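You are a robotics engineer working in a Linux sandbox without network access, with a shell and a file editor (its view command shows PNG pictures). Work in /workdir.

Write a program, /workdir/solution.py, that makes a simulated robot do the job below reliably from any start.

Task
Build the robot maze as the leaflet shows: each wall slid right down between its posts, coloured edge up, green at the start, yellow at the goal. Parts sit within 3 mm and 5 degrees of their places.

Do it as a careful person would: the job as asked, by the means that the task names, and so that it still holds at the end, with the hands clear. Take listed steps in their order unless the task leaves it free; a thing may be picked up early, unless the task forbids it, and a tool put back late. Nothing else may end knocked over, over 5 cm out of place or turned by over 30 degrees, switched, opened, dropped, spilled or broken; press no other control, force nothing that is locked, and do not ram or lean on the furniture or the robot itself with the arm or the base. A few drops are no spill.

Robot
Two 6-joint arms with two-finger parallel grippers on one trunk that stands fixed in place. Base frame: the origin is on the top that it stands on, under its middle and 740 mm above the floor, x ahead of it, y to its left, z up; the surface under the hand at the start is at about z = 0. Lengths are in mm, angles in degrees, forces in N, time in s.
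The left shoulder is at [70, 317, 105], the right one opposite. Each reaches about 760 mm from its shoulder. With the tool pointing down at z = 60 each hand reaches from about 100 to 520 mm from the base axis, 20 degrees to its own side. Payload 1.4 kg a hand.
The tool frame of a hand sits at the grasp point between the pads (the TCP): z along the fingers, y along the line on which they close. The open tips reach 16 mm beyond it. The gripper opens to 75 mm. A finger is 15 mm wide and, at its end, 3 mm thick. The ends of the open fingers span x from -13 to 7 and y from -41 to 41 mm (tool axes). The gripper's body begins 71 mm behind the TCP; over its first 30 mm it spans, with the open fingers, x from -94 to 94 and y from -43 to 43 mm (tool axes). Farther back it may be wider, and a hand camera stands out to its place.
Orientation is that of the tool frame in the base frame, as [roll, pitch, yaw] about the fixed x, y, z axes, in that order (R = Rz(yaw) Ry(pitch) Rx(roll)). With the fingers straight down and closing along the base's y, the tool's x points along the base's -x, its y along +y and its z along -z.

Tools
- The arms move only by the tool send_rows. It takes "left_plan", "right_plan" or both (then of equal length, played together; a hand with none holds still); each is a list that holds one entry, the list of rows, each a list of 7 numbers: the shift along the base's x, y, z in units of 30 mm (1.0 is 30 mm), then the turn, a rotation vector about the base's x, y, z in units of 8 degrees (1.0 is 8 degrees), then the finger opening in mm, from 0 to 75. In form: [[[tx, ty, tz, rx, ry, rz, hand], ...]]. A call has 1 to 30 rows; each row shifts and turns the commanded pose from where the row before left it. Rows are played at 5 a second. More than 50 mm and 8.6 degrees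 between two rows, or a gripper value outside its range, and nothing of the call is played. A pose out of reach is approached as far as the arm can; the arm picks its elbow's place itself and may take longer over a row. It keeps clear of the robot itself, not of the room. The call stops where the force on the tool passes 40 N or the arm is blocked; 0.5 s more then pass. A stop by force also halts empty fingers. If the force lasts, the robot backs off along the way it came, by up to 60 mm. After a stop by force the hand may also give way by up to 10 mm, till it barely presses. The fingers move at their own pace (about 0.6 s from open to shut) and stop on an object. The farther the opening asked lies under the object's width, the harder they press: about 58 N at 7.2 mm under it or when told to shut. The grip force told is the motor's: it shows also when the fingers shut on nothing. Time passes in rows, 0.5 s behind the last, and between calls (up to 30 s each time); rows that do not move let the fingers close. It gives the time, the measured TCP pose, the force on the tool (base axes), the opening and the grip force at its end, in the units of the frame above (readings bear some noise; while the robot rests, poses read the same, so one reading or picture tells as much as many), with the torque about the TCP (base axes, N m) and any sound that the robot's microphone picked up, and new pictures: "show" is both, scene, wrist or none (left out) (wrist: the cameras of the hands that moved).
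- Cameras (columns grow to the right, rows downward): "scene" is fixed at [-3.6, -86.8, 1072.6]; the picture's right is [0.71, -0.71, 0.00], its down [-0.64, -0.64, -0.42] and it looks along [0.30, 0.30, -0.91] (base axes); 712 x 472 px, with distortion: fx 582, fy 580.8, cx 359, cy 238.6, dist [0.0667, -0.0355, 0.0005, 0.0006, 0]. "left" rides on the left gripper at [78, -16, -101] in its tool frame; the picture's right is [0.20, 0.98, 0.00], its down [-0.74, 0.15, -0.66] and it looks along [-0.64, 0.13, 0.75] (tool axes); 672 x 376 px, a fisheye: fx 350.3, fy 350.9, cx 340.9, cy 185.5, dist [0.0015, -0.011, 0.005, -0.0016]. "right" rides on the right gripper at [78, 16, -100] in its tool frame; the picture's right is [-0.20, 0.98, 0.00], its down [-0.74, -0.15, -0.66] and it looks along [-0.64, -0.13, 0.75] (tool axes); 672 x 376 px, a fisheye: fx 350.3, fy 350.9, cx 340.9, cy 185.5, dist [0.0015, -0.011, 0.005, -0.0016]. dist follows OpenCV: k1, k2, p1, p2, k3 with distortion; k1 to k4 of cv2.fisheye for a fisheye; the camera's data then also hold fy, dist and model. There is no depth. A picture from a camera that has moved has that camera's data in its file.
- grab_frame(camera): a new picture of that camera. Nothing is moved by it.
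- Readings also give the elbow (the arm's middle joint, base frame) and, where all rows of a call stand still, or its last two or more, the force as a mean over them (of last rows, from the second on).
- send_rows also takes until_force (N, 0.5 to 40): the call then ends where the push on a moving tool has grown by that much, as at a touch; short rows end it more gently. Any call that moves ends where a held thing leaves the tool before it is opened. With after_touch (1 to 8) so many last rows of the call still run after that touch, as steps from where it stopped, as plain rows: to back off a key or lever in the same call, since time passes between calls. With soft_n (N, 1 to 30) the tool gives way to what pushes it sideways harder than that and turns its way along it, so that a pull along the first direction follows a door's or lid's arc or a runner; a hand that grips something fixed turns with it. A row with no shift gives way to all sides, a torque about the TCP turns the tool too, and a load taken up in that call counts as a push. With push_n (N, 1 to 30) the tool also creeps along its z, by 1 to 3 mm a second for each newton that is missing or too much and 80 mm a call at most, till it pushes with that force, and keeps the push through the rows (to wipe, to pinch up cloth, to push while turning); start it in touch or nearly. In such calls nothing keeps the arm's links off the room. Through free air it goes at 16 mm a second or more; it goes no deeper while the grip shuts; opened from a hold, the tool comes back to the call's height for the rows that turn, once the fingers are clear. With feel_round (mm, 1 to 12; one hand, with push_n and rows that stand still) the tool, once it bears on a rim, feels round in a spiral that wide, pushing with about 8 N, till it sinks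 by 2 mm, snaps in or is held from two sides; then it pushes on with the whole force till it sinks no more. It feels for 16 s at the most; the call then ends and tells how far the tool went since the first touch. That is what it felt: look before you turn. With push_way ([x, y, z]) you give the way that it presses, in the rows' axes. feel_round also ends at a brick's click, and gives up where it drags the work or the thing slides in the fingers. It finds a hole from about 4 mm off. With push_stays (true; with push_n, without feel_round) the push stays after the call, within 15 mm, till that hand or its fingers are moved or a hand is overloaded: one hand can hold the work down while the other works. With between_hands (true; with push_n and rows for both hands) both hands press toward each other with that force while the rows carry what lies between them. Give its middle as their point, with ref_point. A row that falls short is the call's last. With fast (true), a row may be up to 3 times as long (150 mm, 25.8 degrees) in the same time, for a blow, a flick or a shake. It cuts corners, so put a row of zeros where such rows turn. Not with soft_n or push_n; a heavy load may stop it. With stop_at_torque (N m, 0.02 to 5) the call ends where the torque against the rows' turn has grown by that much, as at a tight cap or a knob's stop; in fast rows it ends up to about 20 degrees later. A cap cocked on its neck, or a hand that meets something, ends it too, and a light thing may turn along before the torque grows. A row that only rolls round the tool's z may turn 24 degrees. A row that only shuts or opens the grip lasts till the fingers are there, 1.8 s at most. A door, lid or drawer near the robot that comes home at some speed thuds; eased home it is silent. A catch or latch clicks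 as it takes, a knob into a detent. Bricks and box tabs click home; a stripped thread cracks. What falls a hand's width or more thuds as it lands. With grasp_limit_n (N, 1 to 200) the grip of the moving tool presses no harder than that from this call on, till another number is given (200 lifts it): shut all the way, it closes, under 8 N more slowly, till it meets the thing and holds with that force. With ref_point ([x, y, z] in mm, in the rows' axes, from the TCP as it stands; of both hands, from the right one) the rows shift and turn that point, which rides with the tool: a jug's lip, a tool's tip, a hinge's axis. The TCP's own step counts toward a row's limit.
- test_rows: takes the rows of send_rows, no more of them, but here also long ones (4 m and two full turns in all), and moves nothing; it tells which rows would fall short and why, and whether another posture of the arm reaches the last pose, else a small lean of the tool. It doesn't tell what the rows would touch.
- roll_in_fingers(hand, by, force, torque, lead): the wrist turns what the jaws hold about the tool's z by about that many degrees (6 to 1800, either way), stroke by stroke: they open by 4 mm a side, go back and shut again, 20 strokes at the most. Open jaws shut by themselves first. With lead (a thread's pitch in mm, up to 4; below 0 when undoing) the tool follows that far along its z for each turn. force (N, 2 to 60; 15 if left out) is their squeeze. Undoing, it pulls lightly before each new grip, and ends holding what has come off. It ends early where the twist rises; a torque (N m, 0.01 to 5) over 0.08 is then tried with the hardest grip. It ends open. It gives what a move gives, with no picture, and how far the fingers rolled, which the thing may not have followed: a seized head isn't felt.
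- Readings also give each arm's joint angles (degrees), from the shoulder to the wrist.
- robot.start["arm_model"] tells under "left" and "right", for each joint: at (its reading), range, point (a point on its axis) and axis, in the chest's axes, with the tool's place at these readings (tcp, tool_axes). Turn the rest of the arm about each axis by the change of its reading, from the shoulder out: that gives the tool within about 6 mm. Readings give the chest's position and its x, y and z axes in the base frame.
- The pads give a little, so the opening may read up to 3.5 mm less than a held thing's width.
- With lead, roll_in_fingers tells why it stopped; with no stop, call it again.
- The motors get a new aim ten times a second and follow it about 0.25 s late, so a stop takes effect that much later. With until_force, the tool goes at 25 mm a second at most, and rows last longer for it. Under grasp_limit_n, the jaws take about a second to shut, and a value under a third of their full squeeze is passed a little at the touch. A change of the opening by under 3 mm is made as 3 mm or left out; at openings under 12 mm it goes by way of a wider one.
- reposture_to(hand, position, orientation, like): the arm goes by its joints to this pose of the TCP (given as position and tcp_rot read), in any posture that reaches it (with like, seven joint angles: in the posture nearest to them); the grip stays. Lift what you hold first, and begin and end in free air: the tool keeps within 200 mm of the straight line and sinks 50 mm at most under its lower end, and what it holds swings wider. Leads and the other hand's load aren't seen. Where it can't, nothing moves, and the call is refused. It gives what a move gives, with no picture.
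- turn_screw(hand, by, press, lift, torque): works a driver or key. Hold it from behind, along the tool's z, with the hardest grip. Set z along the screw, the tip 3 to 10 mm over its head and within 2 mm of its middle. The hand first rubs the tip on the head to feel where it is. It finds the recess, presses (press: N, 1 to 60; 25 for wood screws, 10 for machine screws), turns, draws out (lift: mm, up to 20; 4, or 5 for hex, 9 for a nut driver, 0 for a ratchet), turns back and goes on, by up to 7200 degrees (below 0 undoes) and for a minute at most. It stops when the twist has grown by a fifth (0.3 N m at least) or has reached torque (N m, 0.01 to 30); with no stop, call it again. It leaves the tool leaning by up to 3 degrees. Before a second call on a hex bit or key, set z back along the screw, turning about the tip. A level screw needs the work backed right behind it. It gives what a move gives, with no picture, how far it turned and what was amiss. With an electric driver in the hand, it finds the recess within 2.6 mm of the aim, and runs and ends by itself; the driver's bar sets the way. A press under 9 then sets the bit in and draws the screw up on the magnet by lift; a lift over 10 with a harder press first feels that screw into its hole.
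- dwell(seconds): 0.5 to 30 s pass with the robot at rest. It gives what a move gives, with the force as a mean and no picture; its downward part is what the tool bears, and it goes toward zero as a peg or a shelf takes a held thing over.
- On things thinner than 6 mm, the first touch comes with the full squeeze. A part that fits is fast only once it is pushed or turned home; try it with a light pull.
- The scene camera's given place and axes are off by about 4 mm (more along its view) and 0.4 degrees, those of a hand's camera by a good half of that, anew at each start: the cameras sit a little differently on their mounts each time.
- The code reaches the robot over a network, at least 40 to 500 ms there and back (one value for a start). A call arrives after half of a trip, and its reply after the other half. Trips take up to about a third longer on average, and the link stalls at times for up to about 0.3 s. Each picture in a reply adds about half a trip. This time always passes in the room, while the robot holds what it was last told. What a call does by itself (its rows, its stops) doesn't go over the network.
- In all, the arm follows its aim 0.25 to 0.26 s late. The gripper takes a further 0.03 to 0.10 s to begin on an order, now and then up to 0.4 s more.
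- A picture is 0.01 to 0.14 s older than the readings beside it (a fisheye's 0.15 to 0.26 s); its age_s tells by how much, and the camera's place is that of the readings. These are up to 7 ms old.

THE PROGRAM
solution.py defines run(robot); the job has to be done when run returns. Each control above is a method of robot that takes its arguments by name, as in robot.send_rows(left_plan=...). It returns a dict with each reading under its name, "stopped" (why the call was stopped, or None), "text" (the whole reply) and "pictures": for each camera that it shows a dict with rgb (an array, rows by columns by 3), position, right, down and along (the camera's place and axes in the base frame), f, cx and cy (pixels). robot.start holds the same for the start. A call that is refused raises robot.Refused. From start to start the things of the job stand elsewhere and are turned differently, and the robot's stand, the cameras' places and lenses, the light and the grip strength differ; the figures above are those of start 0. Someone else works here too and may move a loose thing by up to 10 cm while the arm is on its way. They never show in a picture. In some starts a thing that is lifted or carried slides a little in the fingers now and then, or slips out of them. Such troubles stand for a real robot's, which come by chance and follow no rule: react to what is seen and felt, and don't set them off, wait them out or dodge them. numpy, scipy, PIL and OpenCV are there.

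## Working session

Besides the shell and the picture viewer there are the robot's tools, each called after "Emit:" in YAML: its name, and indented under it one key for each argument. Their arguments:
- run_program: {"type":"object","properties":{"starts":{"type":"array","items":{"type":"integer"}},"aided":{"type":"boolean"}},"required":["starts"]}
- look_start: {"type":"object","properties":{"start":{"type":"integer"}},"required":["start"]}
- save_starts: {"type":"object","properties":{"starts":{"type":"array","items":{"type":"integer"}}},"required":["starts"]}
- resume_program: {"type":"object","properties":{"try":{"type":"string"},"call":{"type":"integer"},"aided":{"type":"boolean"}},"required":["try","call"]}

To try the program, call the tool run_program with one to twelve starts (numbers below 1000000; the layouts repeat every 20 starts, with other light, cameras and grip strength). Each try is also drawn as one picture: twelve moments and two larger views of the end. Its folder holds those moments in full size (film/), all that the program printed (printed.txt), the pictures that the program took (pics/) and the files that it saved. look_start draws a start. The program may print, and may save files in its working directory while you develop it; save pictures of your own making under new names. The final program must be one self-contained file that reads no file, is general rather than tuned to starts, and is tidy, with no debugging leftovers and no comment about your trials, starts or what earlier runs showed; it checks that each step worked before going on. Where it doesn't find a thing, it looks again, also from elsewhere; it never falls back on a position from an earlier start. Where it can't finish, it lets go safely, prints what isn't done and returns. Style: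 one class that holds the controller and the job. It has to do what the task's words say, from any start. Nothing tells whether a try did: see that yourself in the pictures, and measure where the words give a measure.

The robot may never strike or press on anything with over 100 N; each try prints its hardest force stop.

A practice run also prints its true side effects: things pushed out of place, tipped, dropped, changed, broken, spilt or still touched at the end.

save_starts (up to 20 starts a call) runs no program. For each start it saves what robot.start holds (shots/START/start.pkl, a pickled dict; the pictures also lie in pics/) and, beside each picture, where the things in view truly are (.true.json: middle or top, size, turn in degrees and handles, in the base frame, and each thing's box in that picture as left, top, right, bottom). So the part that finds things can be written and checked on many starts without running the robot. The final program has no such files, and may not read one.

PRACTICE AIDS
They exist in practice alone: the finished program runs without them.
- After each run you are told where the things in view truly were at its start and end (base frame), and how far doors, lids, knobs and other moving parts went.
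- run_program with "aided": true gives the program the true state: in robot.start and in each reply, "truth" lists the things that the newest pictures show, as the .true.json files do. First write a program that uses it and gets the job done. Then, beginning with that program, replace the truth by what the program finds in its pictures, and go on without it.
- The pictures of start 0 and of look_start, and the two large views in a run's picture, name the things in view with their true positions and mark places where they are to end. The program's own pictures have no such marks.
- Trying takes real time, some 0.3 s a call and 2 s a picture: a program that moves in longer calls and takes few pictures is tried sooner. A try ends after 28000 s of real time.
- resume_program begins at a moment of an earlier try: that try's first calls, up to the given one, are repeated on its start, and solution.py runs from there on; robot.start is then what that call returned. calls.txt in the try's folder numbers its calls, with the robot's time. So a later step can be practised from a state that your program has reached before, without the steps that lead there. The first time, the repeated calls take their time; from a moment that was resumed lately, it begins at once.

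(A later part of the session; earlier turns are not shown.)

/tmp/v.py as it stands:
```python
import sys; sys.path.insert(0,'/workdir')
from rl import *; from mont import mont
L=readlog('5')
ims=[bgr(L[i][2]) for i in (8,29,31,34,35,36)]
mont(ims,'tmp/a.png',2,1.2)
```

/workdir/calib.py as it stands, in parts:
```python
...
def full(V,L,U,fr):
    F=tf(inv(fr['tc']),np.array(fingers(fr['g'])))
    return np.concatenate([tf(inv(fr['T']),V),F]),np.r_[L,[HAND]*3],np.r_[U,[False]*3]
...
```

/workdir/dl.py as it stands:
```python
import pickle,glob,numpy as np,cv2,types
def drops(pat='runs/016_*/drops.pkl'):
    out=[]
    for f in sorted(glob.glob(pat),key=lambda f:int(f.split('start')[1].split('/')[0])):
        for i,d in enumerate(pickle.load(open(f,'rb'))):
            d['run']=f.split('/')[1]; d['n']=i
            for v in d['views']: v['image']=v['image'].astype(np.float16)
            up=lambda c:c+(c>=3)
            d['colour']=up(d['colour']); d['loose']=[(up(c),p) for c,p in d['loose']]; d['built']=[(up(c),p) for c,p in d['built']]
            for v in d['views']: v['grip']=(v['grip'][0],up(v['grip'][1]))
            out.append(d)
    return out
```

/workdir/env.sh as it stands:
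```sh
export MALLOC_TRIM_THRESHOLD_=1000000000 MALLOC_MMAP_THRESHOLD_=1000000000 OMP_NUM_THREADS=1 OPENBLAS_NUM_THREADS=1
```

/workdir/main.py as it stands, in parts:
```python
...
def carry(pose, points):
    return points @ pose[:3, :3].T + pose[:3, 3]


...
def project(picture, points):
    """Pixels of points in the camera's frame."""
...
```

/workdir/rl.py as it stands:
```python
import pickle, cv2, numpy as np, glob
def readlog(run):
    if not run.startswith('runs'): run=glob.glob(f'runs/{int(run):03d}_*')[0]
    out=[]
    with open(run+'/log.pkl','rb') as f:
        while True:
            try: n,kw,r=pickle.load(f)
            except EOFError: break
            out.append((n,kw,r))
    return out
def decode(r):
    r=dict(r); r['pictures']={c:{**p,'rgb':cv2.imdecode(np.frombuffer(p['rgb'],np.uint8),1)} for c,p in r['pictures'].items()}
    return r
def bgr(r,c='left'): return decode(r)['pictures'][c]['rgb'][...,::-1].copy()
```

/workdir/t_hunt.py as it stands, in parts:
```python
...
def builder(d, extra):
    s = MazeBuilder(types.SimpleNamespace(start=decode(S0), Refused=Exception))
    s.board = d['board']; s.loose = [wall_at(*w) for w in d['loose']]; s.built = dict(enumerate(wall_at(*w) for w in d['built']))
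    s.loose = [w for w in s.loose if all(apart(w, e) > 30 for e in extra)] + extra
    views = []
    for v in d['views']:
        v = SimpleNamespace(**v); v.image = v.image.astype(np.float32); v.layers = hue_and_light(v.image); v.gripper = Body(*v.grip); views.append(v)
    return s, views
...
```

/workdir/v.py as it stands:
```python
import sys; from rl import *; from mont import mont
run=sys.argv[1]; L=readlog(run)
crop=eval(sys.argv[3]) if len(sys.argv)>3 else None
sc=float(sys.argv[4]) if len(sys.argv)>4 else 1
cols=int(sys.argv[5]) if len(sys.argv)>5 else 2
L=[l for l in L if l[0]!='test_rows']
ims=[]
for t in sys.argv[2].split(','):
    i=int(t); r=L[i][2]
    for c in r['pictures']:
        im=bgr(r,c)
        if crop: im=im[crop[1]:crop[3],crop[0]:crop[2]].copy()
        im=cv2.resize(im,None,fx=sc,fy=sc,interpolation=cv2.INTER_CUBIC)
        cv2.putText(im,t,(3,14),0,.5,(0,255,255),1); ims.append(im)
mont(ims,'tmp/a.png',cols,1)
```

Emit:
run_program:
  starts: [0,1,2,3,4,5,6,7]
  aided: true

```text
start 0: the program ran to its end; ended at 576 s after 219 calls; force stops 0; side effects: none; picture: runs/017_start0/film.png
truly, at the start (base frame, mm): red-topped wall middle [238.0, 506.0, 23.0], turned -90.0 degrees; red-topped wall middle [284.0, 54.0, 23.0], turned -90.0 degrees; red-topped wall middle [330.0, 506.0, 23.0], turned -90.0 degrees; red-topped wall middle [376.0, 54.0, 23.0], turned -90.0 degrees; yellow-topped wall middle [284.0, 506.0, 23.0], turned -90.0 degrees; green-topped wall middle [330.0, 54.0, 23.0], turned -90.0 degrees; red-topped wall middle [395.0, 473.0, 23.0], turned 98.0 degrees; red-topped wall middle [422.0, 506.0, 23.0], turned -90.0 degrees; red-topped wall middle [238.0, 54.0, 23.0], turned -90.0 degrees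; red-topped wall middle [422.0, 54.0, 23.0], turned -90.0 degrees; red scrap tray middle [315.0, -185.0, 13.0], turned -90.0 degrees; new servo middle [275.0, -470.0, 24.0], turned -82.0 degrees; leaflet middle [587.0, -450.0, 133.0], turned -90.0 degrees; burnt servo middle [405.0, -565.0, 24.0], turned -102.0 degrees; scanner head middle [284.0, -565.0, 19.0], turned -75.0 degrees
truly, at the end (base frame, mm): red-topped wall middle [240.0, 280.0, 28.0], turned 90.0 degrees; red-topped wall middle [285.0, 145.0, 28.0], turned 0.0 degrees; red-topped wall middle [285.0, 325.0, 28.0], turned -179.0 degrees; red-topped wall middle [375.0, 235.0, 28.0], turned 0.0 degrees; yellow-topped wall middle [420.0, 190.0, 28.0], turned 90.0 degrees; green-topped wall middle [285.0, 415.0, 28.0], turned 0.0 degrees; red-topped wall middle [375.0, 415.0, 28.0], turned 0.0 degrees; red-topped wall middle [420.0, 370.0, 28.0], turned -90.0 degrees; red-topped wall middle [240.0, 190.0, 28.0], turned -90.0 degrees; red-topped wall middle [420.0, 280.0, 28.0], turned -90.0 degrees; red scrap tray middle [315.0, -185.0, 13.0], turned -90.0 degrees; new servo middle [275.0, -470.0, 24.0], turned -82.0 degrees; leaflet middle [587.0, -450.0, 133.0], turned -90.0 degrees; burnt servo middle [405.0, -565.0, 24.0], turned -102.0 degrees; scanner head middle [284.0, -565.0, 19.0], turned -75.0 degrees
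                                                                                                                                                                                                                                                                                                                                                                                                                                                                                                                                                                                                                                                                                                                                                                                                                                                                                                                                                                                                                                                                                                                                                                                                                                                                                                                                                                                                                                                                                                                                                                                                                                                                                                                                                                                                                                                                                                                                                                                                                                                                                                                                                                                                                                                                                                                                                                                                                                                                                                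                                                                                   
real 424 cpu 85

start 1: the program ran to its end; ended at 764 s after 262 calls; force stops 0; side effects: none; picture: runs/017_start1/film.png
truly, at the start (base frame, mm): red-topped wall middle [238.0, 506.0, 23.0], turned -90.0 degrees; red-topped wall middle [284.0, 54.0, 23.0], turned -90.0 degrees; red-topped wall middle [330.0, 506.0, 23.0], turned -90.0 degrees; red-topped wall middle [376.0, 54.0, 23.0], turned -90.0 degrees; yellow-topped wall middle [284.0, 506.0, 23.0], turned -90.0 degrees; green-topped wall middle [330.0, 54.0, 23.0], turned -90.0 degrees; red-topped wall middle [376.0, 506.0, 23.0], turned -90.0 degrees; red-topped wall middle [422.0, 506.0, 23.0], turned -90.0 degrees; red-topped wall middle [238.0, 54.0, 23.0], turned -90.0 degrees; red-topped wall middle [422.0, 54.0, 23.0], turned -90.0 degrees; red scrap tray middle [315.0, -185.0, 13.0], turned -90.0 degrees; new servo middle [275.0, -470.0, 24.0], turned -82.0 degrees; leaflet middle [587.0, -450.0, 133.0], turned -90.0 degrees; burnt servo middle [405.0, -565.0, 24.0], turned -102.0 degrees; scanner head middle [284.0, -565.0, 19.0], turned -75.0 degrees
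truly, at the end (base frame, mm): red-topped wall middle [240.0, 280.0, 28.0], turned -90.0 degrees; red-topped wall middle [285.0, 145.0, 28.0], turned 0.0 degrees; red-topped wall middle [285.0, 325.0, 28.0], turned -180.0 degrees; red-topped wall middle [375.0, 235.0, 28.0], turned 0.0 degrees; yellow-topped wall middle [420.0, 190.0, 28.0], turned 90.0 degrees; green-topped wall middle [285.0, 415.0, 28.0], turned 0.0 degrees; red-topped wall middle [375.0, 415.0, 28.0], turned -179.0 degrees; red-topped wall middle [420.0, 370.0, 28.0], turned -90.0 degrees; red-topped wall middle [240.0, 190.0, 28.0], turned -90.0 degrees; red-topped wall middle [420.0, 280.0, 28.0], turned -90.0 degrees; red scrap tray middle [315.0, -185.0, 13.0], turned -90.0 degrees; new servo middle [275.0, -470.0, 24.0], turned -82.0 degrees; leaflet middle [587.0, -450.0, 133.0], turned -90.0 degrees; burnt servo middle [405.0, -565.0, 24.0], turned -102.0 degrees; scanner head middle [284.0, -565.0, 19.0], turned -75.0 degrees
                                                                                                                                                                                                                                                                                                                                                                                                                                                                                                                                                                                                                                                                                                                                                                                                                                                                                                                                                                                                                                                                                                                                                                                                                                                                                                                                                                                                                               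                                                                                                                                                                                                                                                                                                                                                                                                                                                                                                                                                                                                                                                                                                                                                                                                                                                                                                                                                                                                                                                                                                                                                    
real 504 cpu 91

start 2: the program ran to its end; ended at 527 s after 186 calls; force stops 0; side effects: none; picture: runs/017_start2/film.png
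truly, at the start (base frame, mm): red-topped wall middle [238.0, 506.0, 23.0], turned -90.0 degrees; red-topped wall middle [284.0, 54.0, 23.0], turned -90.0 degrees; red-topped wall middle [330.0, 506.0, 23.0], turned -90.0 degrees; red-topped wall middle [376.0, 54.0, 23.0], turned -90.0 degrees; yellow-topped wall middle [284.0, 506.0, 23.0], turned -90.0 degrees; green-topped wall middle [330.0, 54.0, 23.0], turned -90.0 degrees; red-topped wall middle [376.0, 506.0, 23.0], turned -90.0 degrees; red-topped wall middle [422.0, 506.0, 23.0], turned -90.0 degrees; red-topped wall middle [238.0, 54.0, 23.0], turned -90.0 degrees; red-topped wall middle [422.0, 54.0, 23.0], turned -90.0 degrees; red scrap tray middle [315.0, -185.0, 13.0], turned -90.0 degrees; new servo middle [275.0, -470.0, 24.0], turned -82.0 degrees; leaflet middle [587.0, -450.0, 133.0], turned -90.0 degrees; burnt servo middle [405.0, -565.0, 24.0], turned -102.0 degrees; scanner head middle [284.0, -565.0, 19.0], turned -75.0 degrees
truly, at the end (base frame, mm): red-topped wall middle [375.0, 415.0, 28.0], turned -180.0 degrees; red-topped wall middle [285.0, 325.0, 28.0], turned 0.0 degrees; red-topped wall middle [420.0, 370.0, 28.0], turned -90.0 degrees; red-topped wall middle [375.0, 235.0, 28.0], turned 0.0 degrees; yellow-topped wall middle [420.0, 190.0, 28.0], turned 90.0 degrees; green-topped wall middle [285.0, 415.0, 28.0], turned 0.0 degrees; red-topped wall middle [395.0, 502.0, 16.0], turned -90.0 degrees; red-topped wall middle [420.0, 280.0, 28.0], turned 90.0 degrees; red-topped wall middle [285.0, 145.0, 28.0], turned 0.0 degrees; red-topped wall middle [240.0, 280.0, 28.0], turned -89.0 degrees; red scrap tray middle [315.0, -185.0, 13.0], turned -90.0 degrees; new servo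 middle [275.0, -470.0, 24.0], turned -82.0 degrees; leaflet middle [587.0, -450.0, 133.0], turned -90.0 degrees; burnt servo middle [405.0, -565.0, 24.0], turned -102.0 degrees; scanner head middle [284.0, -565.0, 19.0], turned -75.0 degrees
                                                                                                                                                                                                                                                                                                                                                                                                                                                                                                                                                                                                                                                                                                                                                                                                                                                                                                                                                                                                                                                                                                                                                                                                                                                                                                                                                                                                                                                                                                                                                                                                                                                                                                                                                                                                                                                                                                                                                                                                                                                                                                                                                                                                                                             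                                                                                                                                                                                                                                                                                                                                      
real 412 cpu 84

start 3: the program ran to its end; ended at 606 s after 203 calls; force stops 0; side effects: none; picture: runs/017_start3/film.png
truly, at the start (base frame, mm): red-topped wall middle [188.0, 506.0, 23.0], turned -90.0 degrees; red-topped wall middle [234.0, 54.0, 23.0], turned -90.0 degrees; red-topped wall middle [280.0, 506.0, 23.0], turned -90.0 degrees; red-topped wall middle [326.0, 54.0, 23.0], turned -90.0 degrees; yellow-topped wall middle [234.0, 506.0, 23.0], turned -90.0 degrees; green-topped wall middle [280.0, 54.0, 23.0], turned -90.0 degrees; red-topped wall middle [326.0, 506.0, 23.0], turned -90.0 degrees; red-topped wall middle [372.0, 506.0, 23.0], turned -90.0 degrees; red-topped wall middle [188.0, 54.0, 23.0], turned -90.0 degrees; red-topped wall middle [372.0, 54.0, 23.0], turned -90.0 degrees; leaflet middle [537.0, -450.0, 133.0], turned -90.0 degrees; red scrap tray middle [265.0, -185.0, 13.0], turned -90.0 degrees; new servo middle [225.0, -470.0, 24.0], turned -82.0 degrees; burnt servo middle [355.0, -565.0, 24.0], turned -102.0 degrees; scanner head middle [234.0, -565.0, 19.0], turned -75.0 degrees
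truly, at the end (base frame, mm): red-topped wall middle [190.0, 190.0, 28.0], turned 90.0 degrees; red-topped wall middle [235.0, 145.0, 28.0], turned 0.0 degrees; red-topped wall middle [234.0, 325.0, 28.0], turned 180.0 degrees; red-topped wall middle [325.0, 235.0, 28.0], turned 0.0 degrees; yellow-topped wall middle [370.0, 190.0, 28.0], turned 90.0 degrees; green-topped wall middle [235.0, 415.0, 28.0], turned 0.0 degrees; red-topped wall middle [325.0, 415.0, 28.0], turned -180.0 degrees; red-topped wall middle [370.0, 370.0, 28.0], turned -90.0 degrees; red-topped wall middle [190.0, 280.0, 28.0], turned -90.0 degrees; red-topped wall middle [370.0, 280.0, 28.0], turned -90.0 degrees; leaflet middle [537.0, -450.0, 133.0], turned -90.0 degrees; red scrap tray middle [265.0, -185.0, 13.0], turned -90.0 degrees; new servo middle [225.0, -470.0, 24.0], turned -82.0 degrees; burnt servo middle [355.0, -565.0, 24.0], turned -102.0 degrees; scanner head middle [234.0, -565.0, 19.0], turned -75.0 degrees
                                                                                                                                                                                                                                                                                                                                                                                                                                                                                                                                                                                                                                                                                                                                                                                                                                                                                                                                                                                                                                                                                                                                                                                                                                                                                                                                                                                                                                 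                                                                                                                                                                                                                                                                                                                                                                                                                                                                                                                                                                                                                                                                                                                                                                                                                                                                                                                                                                                                                                                                                                                                                  
real 454 cpu 98

start 4: the program ran to its end; ended at 544 s after 193 calls; force stops 0; side effects: none; picture: runs/017_start4/film.png
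truly, at the start (base frame, mm): red-topped wall middle [238.0, 506.0, 23.0], turned -90.0 degrees; red-topped wall middle [284.0, 54.0, 23.0], turned -90.0 degrees; red-topped wall middle [330.0, 506.0, 23.0], turned -90.0 degrees; red-topped wall middle [376.0, 54.0, 23.0], turned -90.0 degrees; yellow-topped wall middle [284.0, 506.0, 23.0], turned -90.0 degrees; green-topped wall middle [330.0, 54.0, 23.0], turned -90.0 degrees; red-topped wall middle [376.0, 506.0, 23.0], turned -90.0 degrees; red-topped wall middle [422.0, 506.0, 23.0], turned -90.0 degrees; red-topped wall middle [238.0, 54.0, 23.0], turned -90.0 degrees; red-topped wall middle [422.0, 54.0, 23.0], turned -90.0 degrees; red scrap tray middle [315.0, -185.0, 13.0], turned -90.0 degrees; new servo middle [275.0, -470.0, 24.0], turned -82.0 degrees; leaflet middle [587.0, -450.0, 133.0], turned -90.0 degrees; burnt servo middle [405.0, -565.0, 24.0], turned -102.0 degrees; scanner head middle [284.0, -565.0, 19.0], turned -75.0 degrees
truly, at the end (base frame, mm): red-topped wall middle [375.0, 415.0, 28.0], turned -179.0 degrees; red-topped wall middle [285.0, 325.0, 28.0], turned 0.0 degrees; red-topped wall middle [420.0, 370.0, 28.0], turned -89.0 degrees; red-topped wall middle [375.0, 235.0, 28.0], turned 0.0 degrees; yellow-topped wall middle [420.0, 190.0, 28.0], turned 90.0 degrees; green-topped wall middle [285.0, 415.0, 28.0], turned 0.0 degrees; red-topped wall middle [488.0, 397.0, 5.0], turned -100.0 degrees; red-topped wall middle [420.0, 280.0, 28.0], turned 90.0 degrees; red-topped wall middle [285.0, 145.0, 28.0], turned 0.0 degrees; red-topped wall middle [240.0, 280.0, 28.0], turned -90.0 degrees; red scrap tray middle [315.0, -185.0, 13.0], turned -90.0 degrees; new servo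 middle [275.0, -470.0, 24.0], turned -82.0 degrees; leaflet middle [587.0, -450.0, 133.0], turned -90.0 degrees; burnt servo middle [405.0, -565.0, 24.0], turned -102.0 degrees; scanner head middle [284.0, -565.0, 19.0], turned -75.0 degrees
                                                                                                                                                                                                                                                                                                                                                                                                                                                                                                                                                                                                                                                                                                                                                                                                                                                                                                                                                                                                                                                                                                                                                                                                                                                                                                                                                                                                                                                                                                                                                                                                                                                                                                                                                                                                                                                                                                                                                                                                                                                                                                                                                                                                                                             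                                                                                                                                                                                                                                                                                                                                      
real 429 cpu 98

start 5: the program ran to its end; ended at 781 s after 272 calls; force stops 0; side effects: none; picture: runs/017_start5/film.png
truly, at the start (base frame, mm): red-topped wall middle [238.0, 506.0, 23.0], turned -90.0 degrees; red-topped wall middle [284.0, 54.0, 23.0], turned -90.0 degrees; red-topped wall middle [330.0, 506.0, 23.0], turned -90.0 degrees; red-topped wall middle [376.0, 54.0, 23.0], turned -90.0 degrees; yellow-topped wall middle [284.0, 506.0, 23.0], turned -90.0 degrees; green-topped wall middle [330.0, 54.0, 23.0], turned -90.0 degrees; red-topped wall middle [376.0, 506.0, 23.0], turned -90.0 degrees; red-topped wall middle [422.0, 506.0, 23.0], turned -90.0 degrees; red-topped wall middle [238.0, 54.0, 23.0], turned -90.0 degrees; red-topped wall middle [422.0, 54.0, 23.0], turned -90.0 degrees; red scrap tray middle [315.0, -185.0, 13.0], turned -90.0 degrees; new servo middle [275.0, -470.0, 24.0], turned -82.0 degrees; leaflet middle [587.0, -450.0, 133.0], turned -90.0 degrees; burnt servo middle [405.0, -565.0, 24.0], turned -102.0 degrees; scanner head middle [284.0, -565.0, 19.0], turned -75.0 degrees
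truly, at the end (base frame, mm): red-topped wall middle [285.0, 325.0, 28.0], turned -180.0 degrees; red-topped wall middle [285.0, 145.0, 28.0], turned 0.0 degrees; red-topped wall middle [375.0, 415.0, 28.0], turned -180.0 degrees; red-topped wall middle [375.0, 235.0, 28.0], turned 0.0 degrees; yellow-topped wall middle [420.0, 190.0, 28.0], turned 90.0 degrees; green-topped wall middle [285.0, 415.0, 28.0], turned 0.0 degrees; red-topped wall middle [420.0, 370.0, 28.0], turned -90.0 degrees; red-topped wall middle [240.0, 190.0, 28.0], turned 90.0 degrees; red-topped wall middle [240.0, 280.0, 28.0], turned -90.0 degrees; red-topped wall middle [420.0, 280.0, 28.0], turned -90.0 degrees; red scrap tray middle [315.0, -185.0, 13.0], turned -90.0 degrees; new servo middle [275.0, -470.0, 24.0], turned -82.0 degrees; leaflet middle [587.0, -450.0, 133.0], turned -90.0 degrees; burnt servo middle [405.0, -565.0, 24.0], turned -102.0 degrees; scanner head middle [284.0, -565.0, 19.0], turned -75.0 degrees
                                                                                                                                                                                                                                                                                                                                                                                                                                                                                                                                                                                                                                                                                                                                                                                                                                                                                                                                                                                                                                                                                                                                                                                                                                                                                                                                                                                                                                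                                                                                                                                                                                                                                                                                                                                                                                                                                                                                                                                                                                                                                                                                                                                                                                                                                                                                                                                                                                                                                                                                                                                                  
real 575 cpu 142

start 6: the program ran to its end; ended at 602 s after 199 calls; force stops 0; side effects: none; picture: runs/017_start6/film.png
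truly, at the start (base frame, mm): red-topped wall middle [238.0, 506.0, 23.0], turned -90.0 degrees; red-topped wall middle [284.0, 54.0, 23.0], turned -90.0 degrees; red-topped wall middle [330.0, 506.0, 23.0], turned -90.0 degrees; red-topped wall middle [376.0, 54.0, 23.0], turned -90.0 degrees; yellow-topped wall middle [284.0, 506.0, 23.0], turned -90.0 degrees; green-topped wall middle [330.0, 54.0, 23.0], turned -90.0 degrees; red-topped wall middle [376.0, 506.0, 23.0], turned -90.0 degrees; red-topped wall middle [422.0, 506.0, 23.0], turned -90.0 degrees; red-topped wall middle [238.0, 54.0, 23.0], turned -90.0 degrees; red-topped wall middle [422.0, 54.0, 23.0], turned -90.0 degrees; red scrap tray middle [315.0, -185.0, 13.0], turned -90.0 degrees; new servo middle [275.0, -470.0, 24.0], turned -82.0 degrees; leaflet middle [587.0, -450.0, 133.0], turned -90.0 degrees; burnt servo middle [405.0, -565.0, 24.0], turned -102.0 degrees; scanner head middle [284.0, -565.0, 19.0], turned -75.0 degrees
truly, at the end (base frame, mm): red-topped wall middle [375.0, 415.0, 28.0], turned -180.0 degrees; red-topped wall middle [285.0, 325.0, 28.0], turned 0.0 degrees; red-topped wall middle [373.0, 443.0, 11.0], turned 180.0 degrees; red-topped wall middle [375.0, 235.0, 28.0], turned 0.0 degrees; yellow-topped wall middle [420.0, 190.0, 28.0], turned 90.0 degrees; green-topped wall middle [285.0, 415.0, 28.0], turned 0.0 degrees; red-topped wall middle [420.0, 370.0, 28.0], turned -90.0 degrees; red-topped wall middle [420.0, 280.0, 28.0], turned -90.0 degrees; red-topped wall middle [285.0, 145.0, 28.0], turned 0.0 degrees; red-topped wall middle [240.0, 280.0, 28.0], turned 90.0 degrees; red scrap tray middle [315.0, -185.0, 13.0], turned -90.0 degrees; new servo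 middle [275.0, -470.0, 24.0], turned -82.0 degrees; leaflet middle [587.0, -450.0, 133.0], turned -90.0 degrees; burnt servo middle [405.0, -565.0, 24.0], turned -102.0 degrees; scanner head middle [284.0, -565.0, 19.0], turned -75.0 degrees
                                                                                                                                                                                                                                                                                                                                                                                                                                                                                                                                                                                                                                                                                                                                                                                                                                                                                                                                                                                                                                                                                                                                                                                                                                                                                                                                                                                                                                                                                                                                                                                                                                                                                                                                                                                                                                                                                                                                                                                                                                                                                                                                                                                                                                             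                                                                                                                                                                                                                                                                                                                                     
real 454 cpu 113

start 7: the program ran to its end; ended at 672 s after 242 calls; force stops 0; side effects: none; picture: runs/017_start7/film.png
truly, at the start (base frame, mm): red-topped wall middle [238.0, 506.0, 23.0], turned -90.0 degrees; red-topped wall middle [284.0, 54.0, 23.0], turned -90.0 degrees; red-topped wall middle [330.0, 506.0, 23.0], turned -90.0 degrees; red-topped wall middle [376.0, 54.0, 23.0], turned -90.0 degrees; yellow-topped wall middle [284.0, 506.0, 23.0], turned -90.0 degrees; green-topped wall middle [330.0, 54.0, 23.0], turned -90.0 degrees; red-topped wall middle [376.0, 506.0, 23.0], turned -90.0 degrees; red-topped wall middle [422.0, 506.0, 23.0], turned -90.0 degrees; red-topped wall middle [238.0, 54.0, 23.0], turned -90.0 degrees; red-topped wall middle [422.0, 54.0, 23.0], turned -90.0 degrees; red scrap tray middle [315.0, -185.0, 13.0], turned -90.0 degrees; new servo middle [275.0, -470.0, 24.0], turned -82.0 degrees; leaflet middle [587.0, -450.0, 133.0], turned -90.0 degrees; burnt servo middle [405.0, -565.0, 24.0], turned -102.0 degrees; scanner head middle [284.0, -565.0, 19.0], turned -75.0 degrees
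truly, at the end (base frame, mm): red-topped wall middle [285.0, 325.0, 28.0], turned -180.0 degrees; red-topped wall middle [285.0, 145.0, 28.0], turned 0.0 degrees; red-topped wall middle [375.0, 415.0, 28.0], turned -180.0 degrees; red-topped wall middle [375.0, 235.0, 28.0], turned 0.0 degrees; yellow-topped wall middle [420.0, 190.0, 28.0], turned 91.0 degrees; green-topped wall middle [285.0, 415.0, 28.0], turned 0.0 degrees; red-topped wall middle [420.0, 370.0, 28.0], turned -90.0 degrees; red-topped wall middle [420.0, 280.0, 28.0], turned 90.0 degrees; red-topped wall middle [240.0, 280.0, 28.0], turned -90.0 degrees; red-topped wall middle [240.0, 190.0, 28.0], turned -90.0 degrees; red scrap tray middle [315.0, -185.0, 13.0], turned -90.0 degrees; new servo middle [275.0, -470.0, 24.0], turned -82.0 degrees; leaflet middle [587.0, -450.0, 133.0], turned -90.0 degrees; burnt servo middle [405.0, -565.0, 24.0], turned -102.0 degrees; scanner head middle [284.0, -565.0, 19.0], turned -75.0 degrees
                                                                                                                                                                                                                                                                                                                                                                                                                                                                                                                                                                                                                                                                                                                                                                                                                                                                                                                                                                                                                                                                                                                                                                                                                                                                                                                                                                                                                                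                                                                                                                                                                                                                                                                                                                                                                                                                                                                                                                                                                                                                                                                                                                                                                                                                                                                                                                                                                                                                                                                                                                                                   
real 466 cpu 90
```

```bash
cd /workdir && cat > rec.py <<'E'
import sys,re,glob
for d in sorted(glob.glob(f'runs/{int(sys.argv[1]):03d}_*'),key=lambda d:int(d.split('start')[1])):
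    if len(sys.argv)>2 and d.split('start')[1] not in sys.argv[2].split(','): continue
    print('==',d); call=0; last=None
    for l in open(d+'/printed.txt').read().split('\n'):
        m=re.match(r'\s*\[call (\d+)',l)
        if m: call=int(m[1])
        if l.startswith(('Wall ','Stopped','Standing','FAULT','Not done','The maze','Traceback','  HUNT','  TOPP','  SET','  SHOVE')) or (l.startswith('  TRUTH') and len(l)>12) or (l.startswith('  grasped') and not re.match(r'  grasped [67]\.',l)) or l.startswith('  edge_grip'):
            if l!=last: print(f' c{call}',l[:150])
            last=l
E
python rec.py 17
```

```text
== runs/017_start0
 c9 FAULT drop from row 2 of 30
 c11 Wall 1: the wall has left the fingers.
 c17   HUNT yellow scene yellow [281.8 500.4  22.5] yaw 89 tilt 0 pitch -0
 c131 FAULT drop from row 13 of 22
 c132 Wall 8: the wall has left the fingers.
 c136   TRUTH [('r', [356.0, 196.0, 16.0], -26.0, 90)]
 c138   HUNT red scene red [353.7 190.8  16.4] yaw -26 tilt 90 pitch -0
 c139   edge_grip red [353.7 190.8  16.4] yaw -26 tilt 90 pitch -0 4
 c141   grasped 30.8 [-0.3 -2.4  1.2 -0.   0.5  0.1] [3.8, -2.0, 3.3]
 c151   SET DOWN [ 286.  232.   28. -124. -130.   -1.]
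 c151   edge_grip red [282.7 230.1  16. ] yaw -90 tilt 90 pitch 0 0
 c154   grasped 30.8 [-2.2 -0.3  0.2  0.6  0.6  0. ] [-0.8, -0.3, 2.9]
 c154   TOPPLED 2.6
 c170   SET DOWN [286. 236.  29. 124. 130.   1.]
 c219 The maze is built.
== runs/017_start1
 c24 FAULT drop from row 13 of 18
 c25 Wall 2: the wall has left the fingers.
 c29   TRUTH [('r', [359.0, 241.0, 16.0], -57.0, 90)]
 c31   HUNT red scene red [362.6 248.5  18.1] yaw 123 tilt 90 pitch -0
 c32   edge_grip red [362.6 248.5  18.1] yaw 123 tilt 90 pitch -0 -12
 c34   grasped 30.8 [ 0.7 -0.2  1.9 -0.   0.2  0.1] [3.3, -1.2, 6.8]
 c45   SET DOWN [284. 219.  25. 127. 125.  -3.]
 c45   edge_grip red [288.9 243.6  16. ] yaw 90 tilt 90 pitch -0 0
 c47   grasped 30.8 [-1.3  0.   2.4 -0.2  0.1  0.2] [0.4, -0.5, 9.3]
 c47   TOPPLED 3.0
 c64   SET DOWN [284. 231.  25. 127. 125.  -3.]
 c178 FAULT drop from row 7 of 30
 c180 Wall 9: the wall has left the fingers.
 c184   TRUTH [('r', [246.0, 456.0, 12.0], 173.0, 63)]
 c186   HUNT red scene red [250.7 462.3  15.9] yaw -8 tilt 61 pitch 1
 c188   edge_grip red [250.7 462.3  15.9] yaw -8 tilt 61 pitch 1 -28
 c195   grasped 30.8 [ 1.8 -1.9  2.9 -1.5 -2.3 -7.6] [-10.8, -11.7, 21.8]
 c208   SET DOWN [283. 202.  26. 127. 125.  -3.]
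 c208   edge_grip red [288.9 243.6  16. ] yaw 90 tilt 90 pitch -0 0
 c211   grasped 30.8 [-1.   0.6  3.   0.   0.1  0.3] [0.1, -0.8, 12.5]
 c211   TOPPLED 2.7
 c229   SET DOWN [284. 230.  26. 127. 125.  -3.]
 c262 The maze is built.
== runs/017_start2
 c16 Wall 1: the wall did not enter its grooves.
 c50 FAULT drop from row 2 of 16
 c51 Wall 3: the wall has left the fingers.
 c55   TRUTH [('r', [395.0, 502.0, 16.0], -90.0, 109)]
 c57   HUNT red scene red [396.9 499.8  18.3] yaw 90 tilt 107 pitch 1
 c58   edge_grip red [396.9 499.8  18.3] yaw 90 tilt 107 pitch 1 None
 c160   TRUTH [('r', [395.0, 502.0, 16.0], -90.0, 109)]
 c160   edge_grip red [396.9 499.8  18.3] yaw 90 tilt 107 pitch 1 None
 c162   TRUTH [('r', [395.0, 502.0, 16.0], -90.0, 109)]
 c162   edge_grip red [396.9 499.8  18.3] yaw 90 tilt 107 pitch 1 None
 c164   TRUTH [('r', [395.0, 502.0, 16.0], -90.0, 109)]
 c164   edge_grip red [396.9 499.8  18.3] yaw 90 tilt 107 pitch 1 None
 c166   TRUTH [('r', [395.0, 502.0, 16.0], -90.0, 109)]
 c166   edge_grip red [396.9 499.8  18.3] yaw 90 tilt 107 pitch 1 None
 c168   TRUTH [('r', [395.0, 502.0, 16.0], -90.0, 109)]
 c168   edge_grip red [396.9 499.8  18.3] yaw 90 tilt 107 pitch 1 None
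 c168 Wall 10: no red wall was found that can be taken.
 c170   TRUTH [('r', [395.0, 502.0, 16.0], -90.0, 109)]
 c172   HUNT red scene red [397.5 500.3  18.1] yaw 90 tilt 108 pitch 0
 c173   edge_grip red [397.5 500.3  18.1] yaw 90 tilt 108 pitch 0 None
 c175   TRUTH [('r', [395.0, 502.0, 16.0], -90.0, 109)]
 c175   edge_grip red [397.5 500.3  18.1] yaw 90 tilt 108 pitch 0 None
 c177   TRUTH [('r', [395.0, 502.0, 16.0], -90.0, 109)]
 c177   edge_grip red [397.5 500.3  18.1] yaw 90 tilt 108 pitch 0 None
 c179   TRUTH [('r', [395.0, 502.0, 16.0], -90.0, 109)]
 c179   edge_grip red [397.5 500.3  18.1] yaw 90 tilt 108 pitch 0 None
 c181   TRUTH [('r', [395.0, 502.0, 16.0], -90.0, 109)]
 c181   edge_grip red [397.5 500.3  18.1] yaw 90 tilt 108 pitch 0 None
 c183   TRUTH [('r', [395.0, 502.0, 16.0], -90.0, 109)]
 c183   edge_grip red [397.5 500.3  18.1] yaw 90 tilt 108 pitch 0 None
 c183 Wall 10: no red wall was found that can be taken.
 c186 Not done: the red wall at (-90, -90) of step 6.
== runs/017_start3
 c88 FAULT drop from row 19 of 23
 c89 Wall 6: the wall has left the fingers.
 c95   HUNT red scene red [233.2 323.3  27.3] yaw -180 tilt 1 pitch 0
 c95   HUNT red scene None
 c118 FAULT drop from row 5 of 23
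 c119 Wall 8: the wall has left the fingers.
 c123   TRUTH [('r', [247.0, 63.0, 19.0], -114.0, 90)]
 c125   HUNT red scene red [244.6  59.6  20.6] yaw -114 tilt 90 pitch 0
 c125   HUNT red scene None
 c126   edge_grip red [244.6  59.6  20.6] yaw -114 tilt 90 pitch 0 0
 c128   grasped 30.8 [-2.7  1.   4.1  0.2  0.7  0.4] [0.1, -1.3, 13.4]
 c128   TOPPLED 2.8
 c146   SET DOWN [236. 226.  25. 129. 123.   1.]
 c182   HUNT red left red [186.4 503.6  23.5] yaw 90 tilt 0 pitch 0
 c203 The maze is built.
== runs/017_start4
 c24 FAULT drop from row 0 of 17
 c25 Wall 2: the wall has left the fingers.
 c31   HUNT red scene red [413.4  57.7  22.3] yaw 90 tilt 0 pitch 0
 c56 FAULT drop from row 7 of 15
 c57 Wall 3: the wall has left the fingers.
 c61   TRUTH [('r', [488.0, 397.0, 5.0], -100.0, 86)]
 c63   HUNT red scene red [476.  397.2  18.5] yaw -99 tilt 90 pitch -0
 c64   edge_grip red [476.  397.2  18.5] yaw -99 tilt 90 pitch -0 None
 c167   TRUTH [('r', [488.0, 397.0, 5.0], -100.0, 86)]
 c167   edge_grip red [476.  397.2  18.5] yaw -99 tilt 90 pitch -0 None
 c169   TRUTH [('r', [488.0, 397.0, 5.0], -100.0, 86)]
 c169   edge_grip red [476.  397.2  18.5] yaw -99 tilt 90 pitch -0 None
 c171   TRUTH [('r', [488.0, 397.0, 5.0], -100.0, 86)]
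 c171   edge_grip red [476.  397.2  18.5] yaw -99 tilt 90 pitch -0 None
 c173   TRUTH [('r', [488.0, 397.0, 5.0], -100.0, 86)]
 c173   edge_grip red [476.  397.2  18.5] yaw -99 tilt 90 pitch -0 None
 c175   TRUTH [('r', [488.0, 397.0, 5.0], -100.0, 86)]
 c175   edge_grip red [476.  397.2  18.5] yaw -99 tilt 90 pitch -0 None
 c175 Wall 10: no red wall was found that can be taken.
 c177   TRUTH [('r', [488.0, 397.0, 5.0], -100.0, 86)]
 c179   HUNT red scene red [476.  396.4  19.4] yaw -99 tilt 90 pitch -0
 c180   edge_grip red [476.  396.4  19.4] yaw -99 tilt 90 pitch -0 None
 c182   TRUTH [('r', [488.0, 397.0, 5.0], -100.0, 86)]
 c182   edge_grip red [476.  396.4  19.4] yaw -99 tilt 90 pitch -0 None
 c184   TRUTH [('r', [488.0, 397.0, 5.0], -100.0, 86)]
 c184   edge_grip red [476.  396.4  19.4] yaw -99 tilt 90 pitch -0 None
 c186   TRUTH [('r', [488.0, 397.0, 5.0], -100.0, 86)]
 c186   edge_grip red [476.  396.4  19.4] yaw -99 tilt 90 pitch -0 None
 c188   TRUTH [('r', [488.0, 397.0, 5.0], -100.0, 86)]
 c188   edge_grip red [476.  396.4  19.4] yaw -99 tilt 90 pitch -0 None
 c190   TRUTH [('r', [488.0, 397.0, 5.0], -100.0, 86)]
 c190   edge_grip red [476.  396.4  19.4] yaw -99 tilt 90 pitch -0 None
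 c190 Wall 10: no red wall was found that can be taken.
 c193 Not done: the red wall at (-90, -90) of step 6.
== runs/017_start5
 c42 FAULT drop from row 9 of 14
 c43 Wall 3: the wall has left the fingers.
 c47   TRUTH [('r', [476.0, 401.0, 6.0], -85.0, 90)]
 c49   HUNT red scene red [485.8 394.2   9.3] yaw -85 tilt 90 pitch 0
 c50   edge_grip red [485.8 394.2   9.3] yaw -85 tilt 90 pitch 0 0
 c52 Wall 3: the fingers did not get down beside the wall.
 c57   TRUTH [('r', [476.0, 401.0, 6.0], -85.0, 90)]
 c59   HUNT red scene red [486.6 395.3   6.7] yaw -85 tilt 90 pitch 0
 c60   edge_grip red [486.6 395.3   6.7] yaw -85 tilt 90 pitch 0 0
 c63 Wall 3: the fingers did not get down beside the wall.
 c68   TRUTH [('r', [476.0, 401.0, 6.0], -85.0, 90)]
 c70   HUNT red scene red [486.6 395.2   6.6] yaw -85 tilt 90 pitch 0
 c71   edge_grip red [486.6 395.2   6.6] yaw -85 tilt 90 pitch 0 0
 c124 FAULT drop from row 6 of 23
 c125 Wall 6: the wall has left the fingers.
 c129   TRUTH [('r', [237.0, 449.0, 14.0], -157.0, 79), ('r', [476.0, 401.0, 6.0], -85.0, 90)]
 c131   HUNT red scene red [248.1 444.4  13.5] yaw 22 tilt 78 pitch 1
 c133   HUNT red scene red [488.3 394.8   8.1] yaw -85 tilt 90 pitch -0
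 c134   edge_grip red [248.1 444.4  13.5] yaw 22 tilt 78 pitch 1 0
 c134   edge_grip red [488.3 394.8   8.1] yaw -85 tilt 90 pitch -0 0
 c134   edge_grip red [248.1 444.4  13.5] yaw 22 tilt 78 pitch 1 0
 c136   grasped 31.0 [ 0.6  2.2  1.5  0.1 -0.2  0.3] [-0.9, 0.7, 9.2]
 c148   SET DOWN [283. 233.  26. 128. 125.   0.]
 c148   edge_grip red [295.6 229.9  16. ] yaw -90 tilt 90 pitch 0 0
 c151   grasped 31.0 [-0.8 -0.4  2.5  0.3  0.2  0.1] [-1.1, -0.4, 9.8]
 c151   TOPPLED 2.6
 c169   SET DOWN [283. 232.  26. 128. 126.  -1.]
 c184   edge_grip red [488.3 394.8   8.1] yaw -85 tilt 90 pitch -0 0
 c235   grasped 31.4 [-5.5 -0.6  3.4 -0.1  0.6 -0.3] [1.8, 1.7, 10.3]
 c235   TOPPLED 3.0
 c253   SET DOWN [283. 232.  27. 128. 126.  -1.]
 c272 The maze is built.
== runs/017_start6
 c56 FAULT drop from row 12 of 22
 c57 Wall 4: the wall has left the fingers.
 c61   TRUTH [('r', [373.0, 443.0, 11.0], 180.0, 68)]
 c63   HUNT red scene red [376.  464.9  12.1] yaw 180 tilt 68 pitch 1
 c64   edge_grip red [376.  464.9  12.1] yaw 180 tilt 68 pitch 1 None
 c130 FAULT drop from row 1 of 22
 c131 Wall 8: the wall has left the fingers.
 c135   TRUTH [('r', [373.0, 443.0, 11.0], 180.0, 68)]
 c137   HUNT red scene red [240.4  83.9  23.9] yaw 90 tilt 0 pitch -0
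 c139   HUNT red scene red [376.  465.7  11.6] yaw -1 tilt 68 pitch 1
 c140   edge_grip red [376.  465.7  11.6] yaw -1 tilt 68 pitch 1 None
 c173   TRUTH [('r', [373.0, 443.0, 11.0], 180.0, 68)]
 c173   edge_grip red [376.  465.7  11.6] yaw -1 tilt 68 pitch 1 None
 c175   TRUTH [('r', [373.0, 443.0, 11.0], 180.0, 68)]
 c175   edge_grip red [376.  465.7  11.6] yaw -1 tilt 68 pitch 1 None
 c177   TRUTH [('r', [373.0, 443.0, 11.0], 180.0, 68)]
 c177   edge_grip red [376.  465.7  11.6] yaw -1 tilt 68 pitch 1 None
 c179   TRUTH [('r', [373.0, 443.0, 11.0], 180.0, 68)]
 c179   edge_grip red [376.  465.7  11.6] yaw -1 tilt 68 pitch 1 None
 c181   TRUTH [('r', [373.0, 443.0, 11.0], 180.0, 68)]
 c181   edge_grip red [376.  465.7  11.6] yaw -1 tilt 68 pitch 1 None
 c181 Wall 10: no red wall was found that can be taken.
 c183   TRUTH [('r', [373.0, 443.0, 11.0], 180.0, 68)]
 c185   HUNT red scene red [375.9 464.3  13.8] yaw 0 tilt 67 pitch -0
 c186   edge_grip red [375.9 464.3  13.8] yaw 0 tilt 67 pitch -0 None
 c188   TRUTH [('r', [373.0, 443.0, 11.0], 180.0, 68)]
 c188   edge_grip red [375.9 464.3  13.8] yaw 0 tilt 67 pitch -0 None
 c190   TRUTH [('r', [373.0, 443.0, 11.0], 180.0, 68)]
 c190   edge_grip red [375.9 464.3  13.8] yaw 0 tilt 67 pitch -0 None
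 c192   TRUTH [('r', [373.0, 443.0, 11.0], 180.0, 68)]
 c192   edge_grip red [375.9 464.3  13.8] yaw 0 tilt 67 pitch -0 None
 c194   TRUTH [('r', [373.0, 443.0, 11.0], 180.0, 68)]
 c194   edge_grip red [375.9 464.3  13.8] yaw 0 tilt 67 pitch -0 None
 c196   TRUTH [('r', [373.0, 443.0, 11.0], 180.0, 68)]
 c196   edge_grip red [375.9 464.3  13.8] yaw 0 tilt 67 pitch -0 None
 c196 Wall 10: no red wall was found that can be taken.
 c199 Not done: the red wall at (-90, -90) of step 6.
== runs/017_start7
 c42 FAULT drop from row 8 of 15
 c43 Wall 3: the wall has left the fingers.
 c47   TRUTH [('r', [481.0, 384.0, 6.0], -93.0, 83)]
 c49   HUNT red scene red [477.  383.6   9.7] yaw -93 tilt 90 pitch 0
 c50   edge_grip red [477.  383.6   9.7] yaw -93 tilt 90 pitch 0 0
 c54   grasped 31.2 [-1.9 -1.1  1.5 -0.2  0.6  0.2] [3.3, 1.9, 5.1]
 c54   TOPPLED 3.0
 c70   SET DOWN [ 289.  235.   29. -129. -124.   -3.]
 c150 FAULT drop from row 14 of 23
 c151 Wall 8: the wall has left the fingers.
 c155   TRUTH [('r', [340.0, 196.0, 16.0], 6.0, 90)]
 c157   HUNT red scene red [337.4 194.4  16.9] yaw 6 tilt 90 pitch -0
 c158   edge_grip red [337.4 194.4  16.9] yaw 6 tilt 90 pitch -0 -16
 c162   grasped 30.8 [ 0.6 -1.9  2.6 -0.2 -0.1  0.4] [1.3, -0.2, 8.5]
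 c174   SET DOWN [ 289.  250.   29. -128. -123.   -3.]
 c174   edge_grip red [282.  233.7  16. ] yaw -90 tilt 90 pitch 0 0
 c176   grasped 30.8 [-1.3 -0.3  1.7  0.2  0.2  0.4] [1.3, -1.5, 3.8]
 c176   TOPPLED 2.7
 c192   SET DOWN [ 289.  234.   30. -129. -124.   -3.]
 c242 The maze is built.
```

```bash
cd /workdir && source env.sh && grep -n -A14 "call 61 " runs/017_start4/printed.txt | cut -c1-170; grep -m2 "board" runs/017_start4/printed.txt; python v.py runs/017_start4 62,63 "(0,0,672,376)" 1.2 2; cp tmp/a.png tmp/b.png;  python v.py runs/017_start5 49,50,51,52 "(0,0,672,376)" 1.1 2
```

```text
102:   [call 61 grab_frame t=None]
103-  board [321.4 284.2  12.   -0.    0.    0.1] [np.float64(0.99), np.float64(0.99)]
104-  TRUTH [('r', [488.0, 397.0, 5.0], -100.0, 86)]
105-  search red ['scene'] red [469.2 390.8  26.7] yaw -104 tilt 91 pitch 15
106-   [call 62 send_rows t=187.6]
107-   [call 63 send_rows t=192.6]
108-  search red ['left', 'left'] red [470.8 402.2  16. ] yaw -95 tilt 65 pitch -6
109-  refit red [473.  400.5  18.1] yaw -99 tilt 90 pitch -0 0.96 112
110-  refit red [476.  397.2  18.5] yaw -99 tilt 90 pitch -0 0.95 94
111-  refit red [473.7 403.3  10.5] yaw -94 tilt 66 pitch -10 1.0 119
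112-  refit red [476.7 401.7  10.2] yaw -96 tilt 69 pitch -11 0.89 100
113-  HUNT red scene red [476.  397.2  18.5] yaw -99 tilt 90 pitch -0
114-  walls [('r', 320, 509, 90), ('r', 229, 509, 90), ('r', 413, 58, 90), ('r', 367, 59, 90), ('r', 276, 58, 90), ('r', 230, 59, 90), ('g', 322, 59, 90)]
115-   [call 64 send_rows t=203.7]
116-  in place left None 0.03
  board [321.1 284.2  12.   -0.    0.    0.1] [np.float64(0.98)]
  board [321.2 284.2  12.   -0.    0.    0.1] [np.float64(0.97), np.float64(0.97)]
```

View /workdir/tmp/b.png

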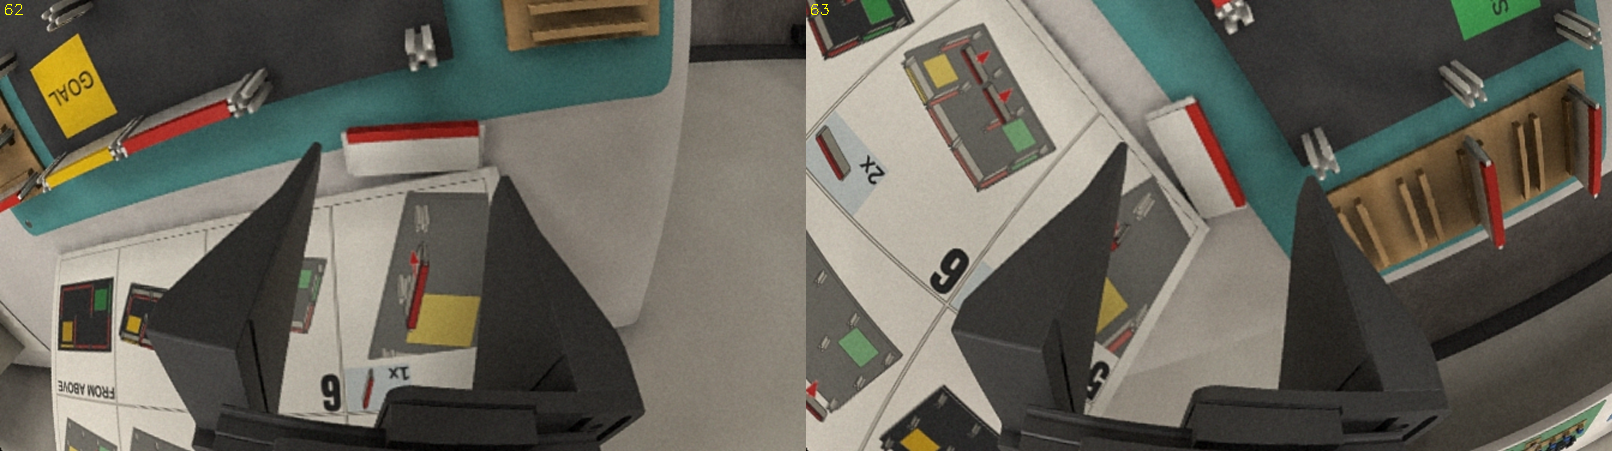

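View /workdir/tmp/a.png

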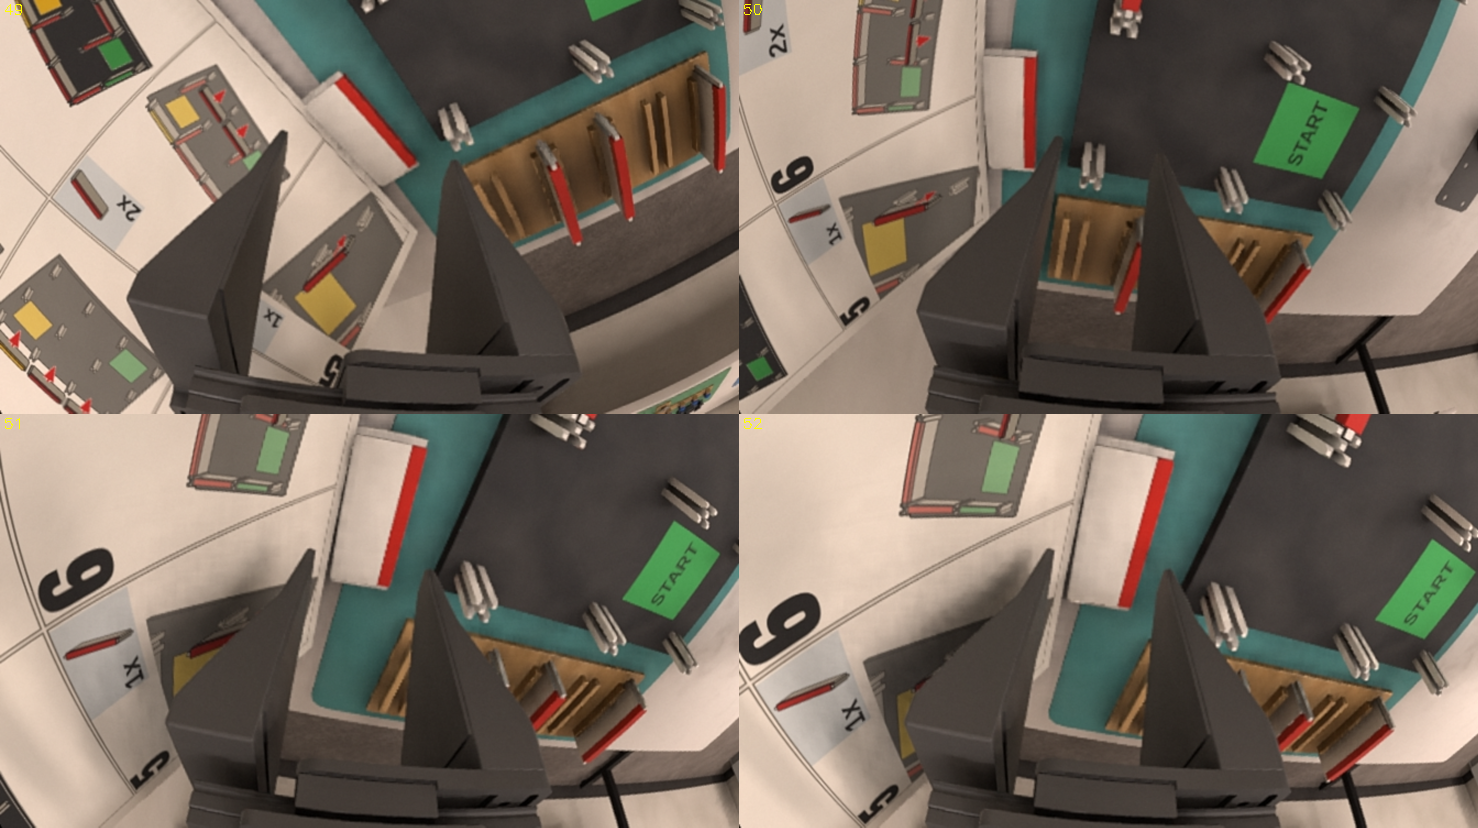

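```bash
cd /workdir && source env.sh && cat > t_mat.py <<'E'
from t_hunt import *
D=drops()
ims=[]
for k in (0,1,2,3):
    d=D[k]; s,views=builder(d,[])
    for v in views[:1]+views[1:2]:
        xs=np.arange(-200,260,1.0); ys=np.arange(-330,330,1.0)
        P=np.stack(np.meshgrid(xs,ys),-1); P=np.concatenate([P,np.full(P.shape[:2]+(1,),-9.0)],-1)
        c=carry(inv(v.pose)@s.board,P.reshape(-1,3)); px=project(v.picture,c).reshape(P.shape[:2]+(2,)).astype(np.float32)
        im=cv2.remap(v.image,px,None,cv2.INTER_LINEAR); im=(np.clip(im,0,1)**.8*255).astype(np.uint8)[...,::-1].copy()
        for x in (-120,120,150,170): im[::6,x+200]=(0,0,255)
        if k in(1,2): ims.append(im)
cv2.imwrite('tmp/a.png',np.hstack(ims))
E
python t_mat.py
```

```text
(no output)
```

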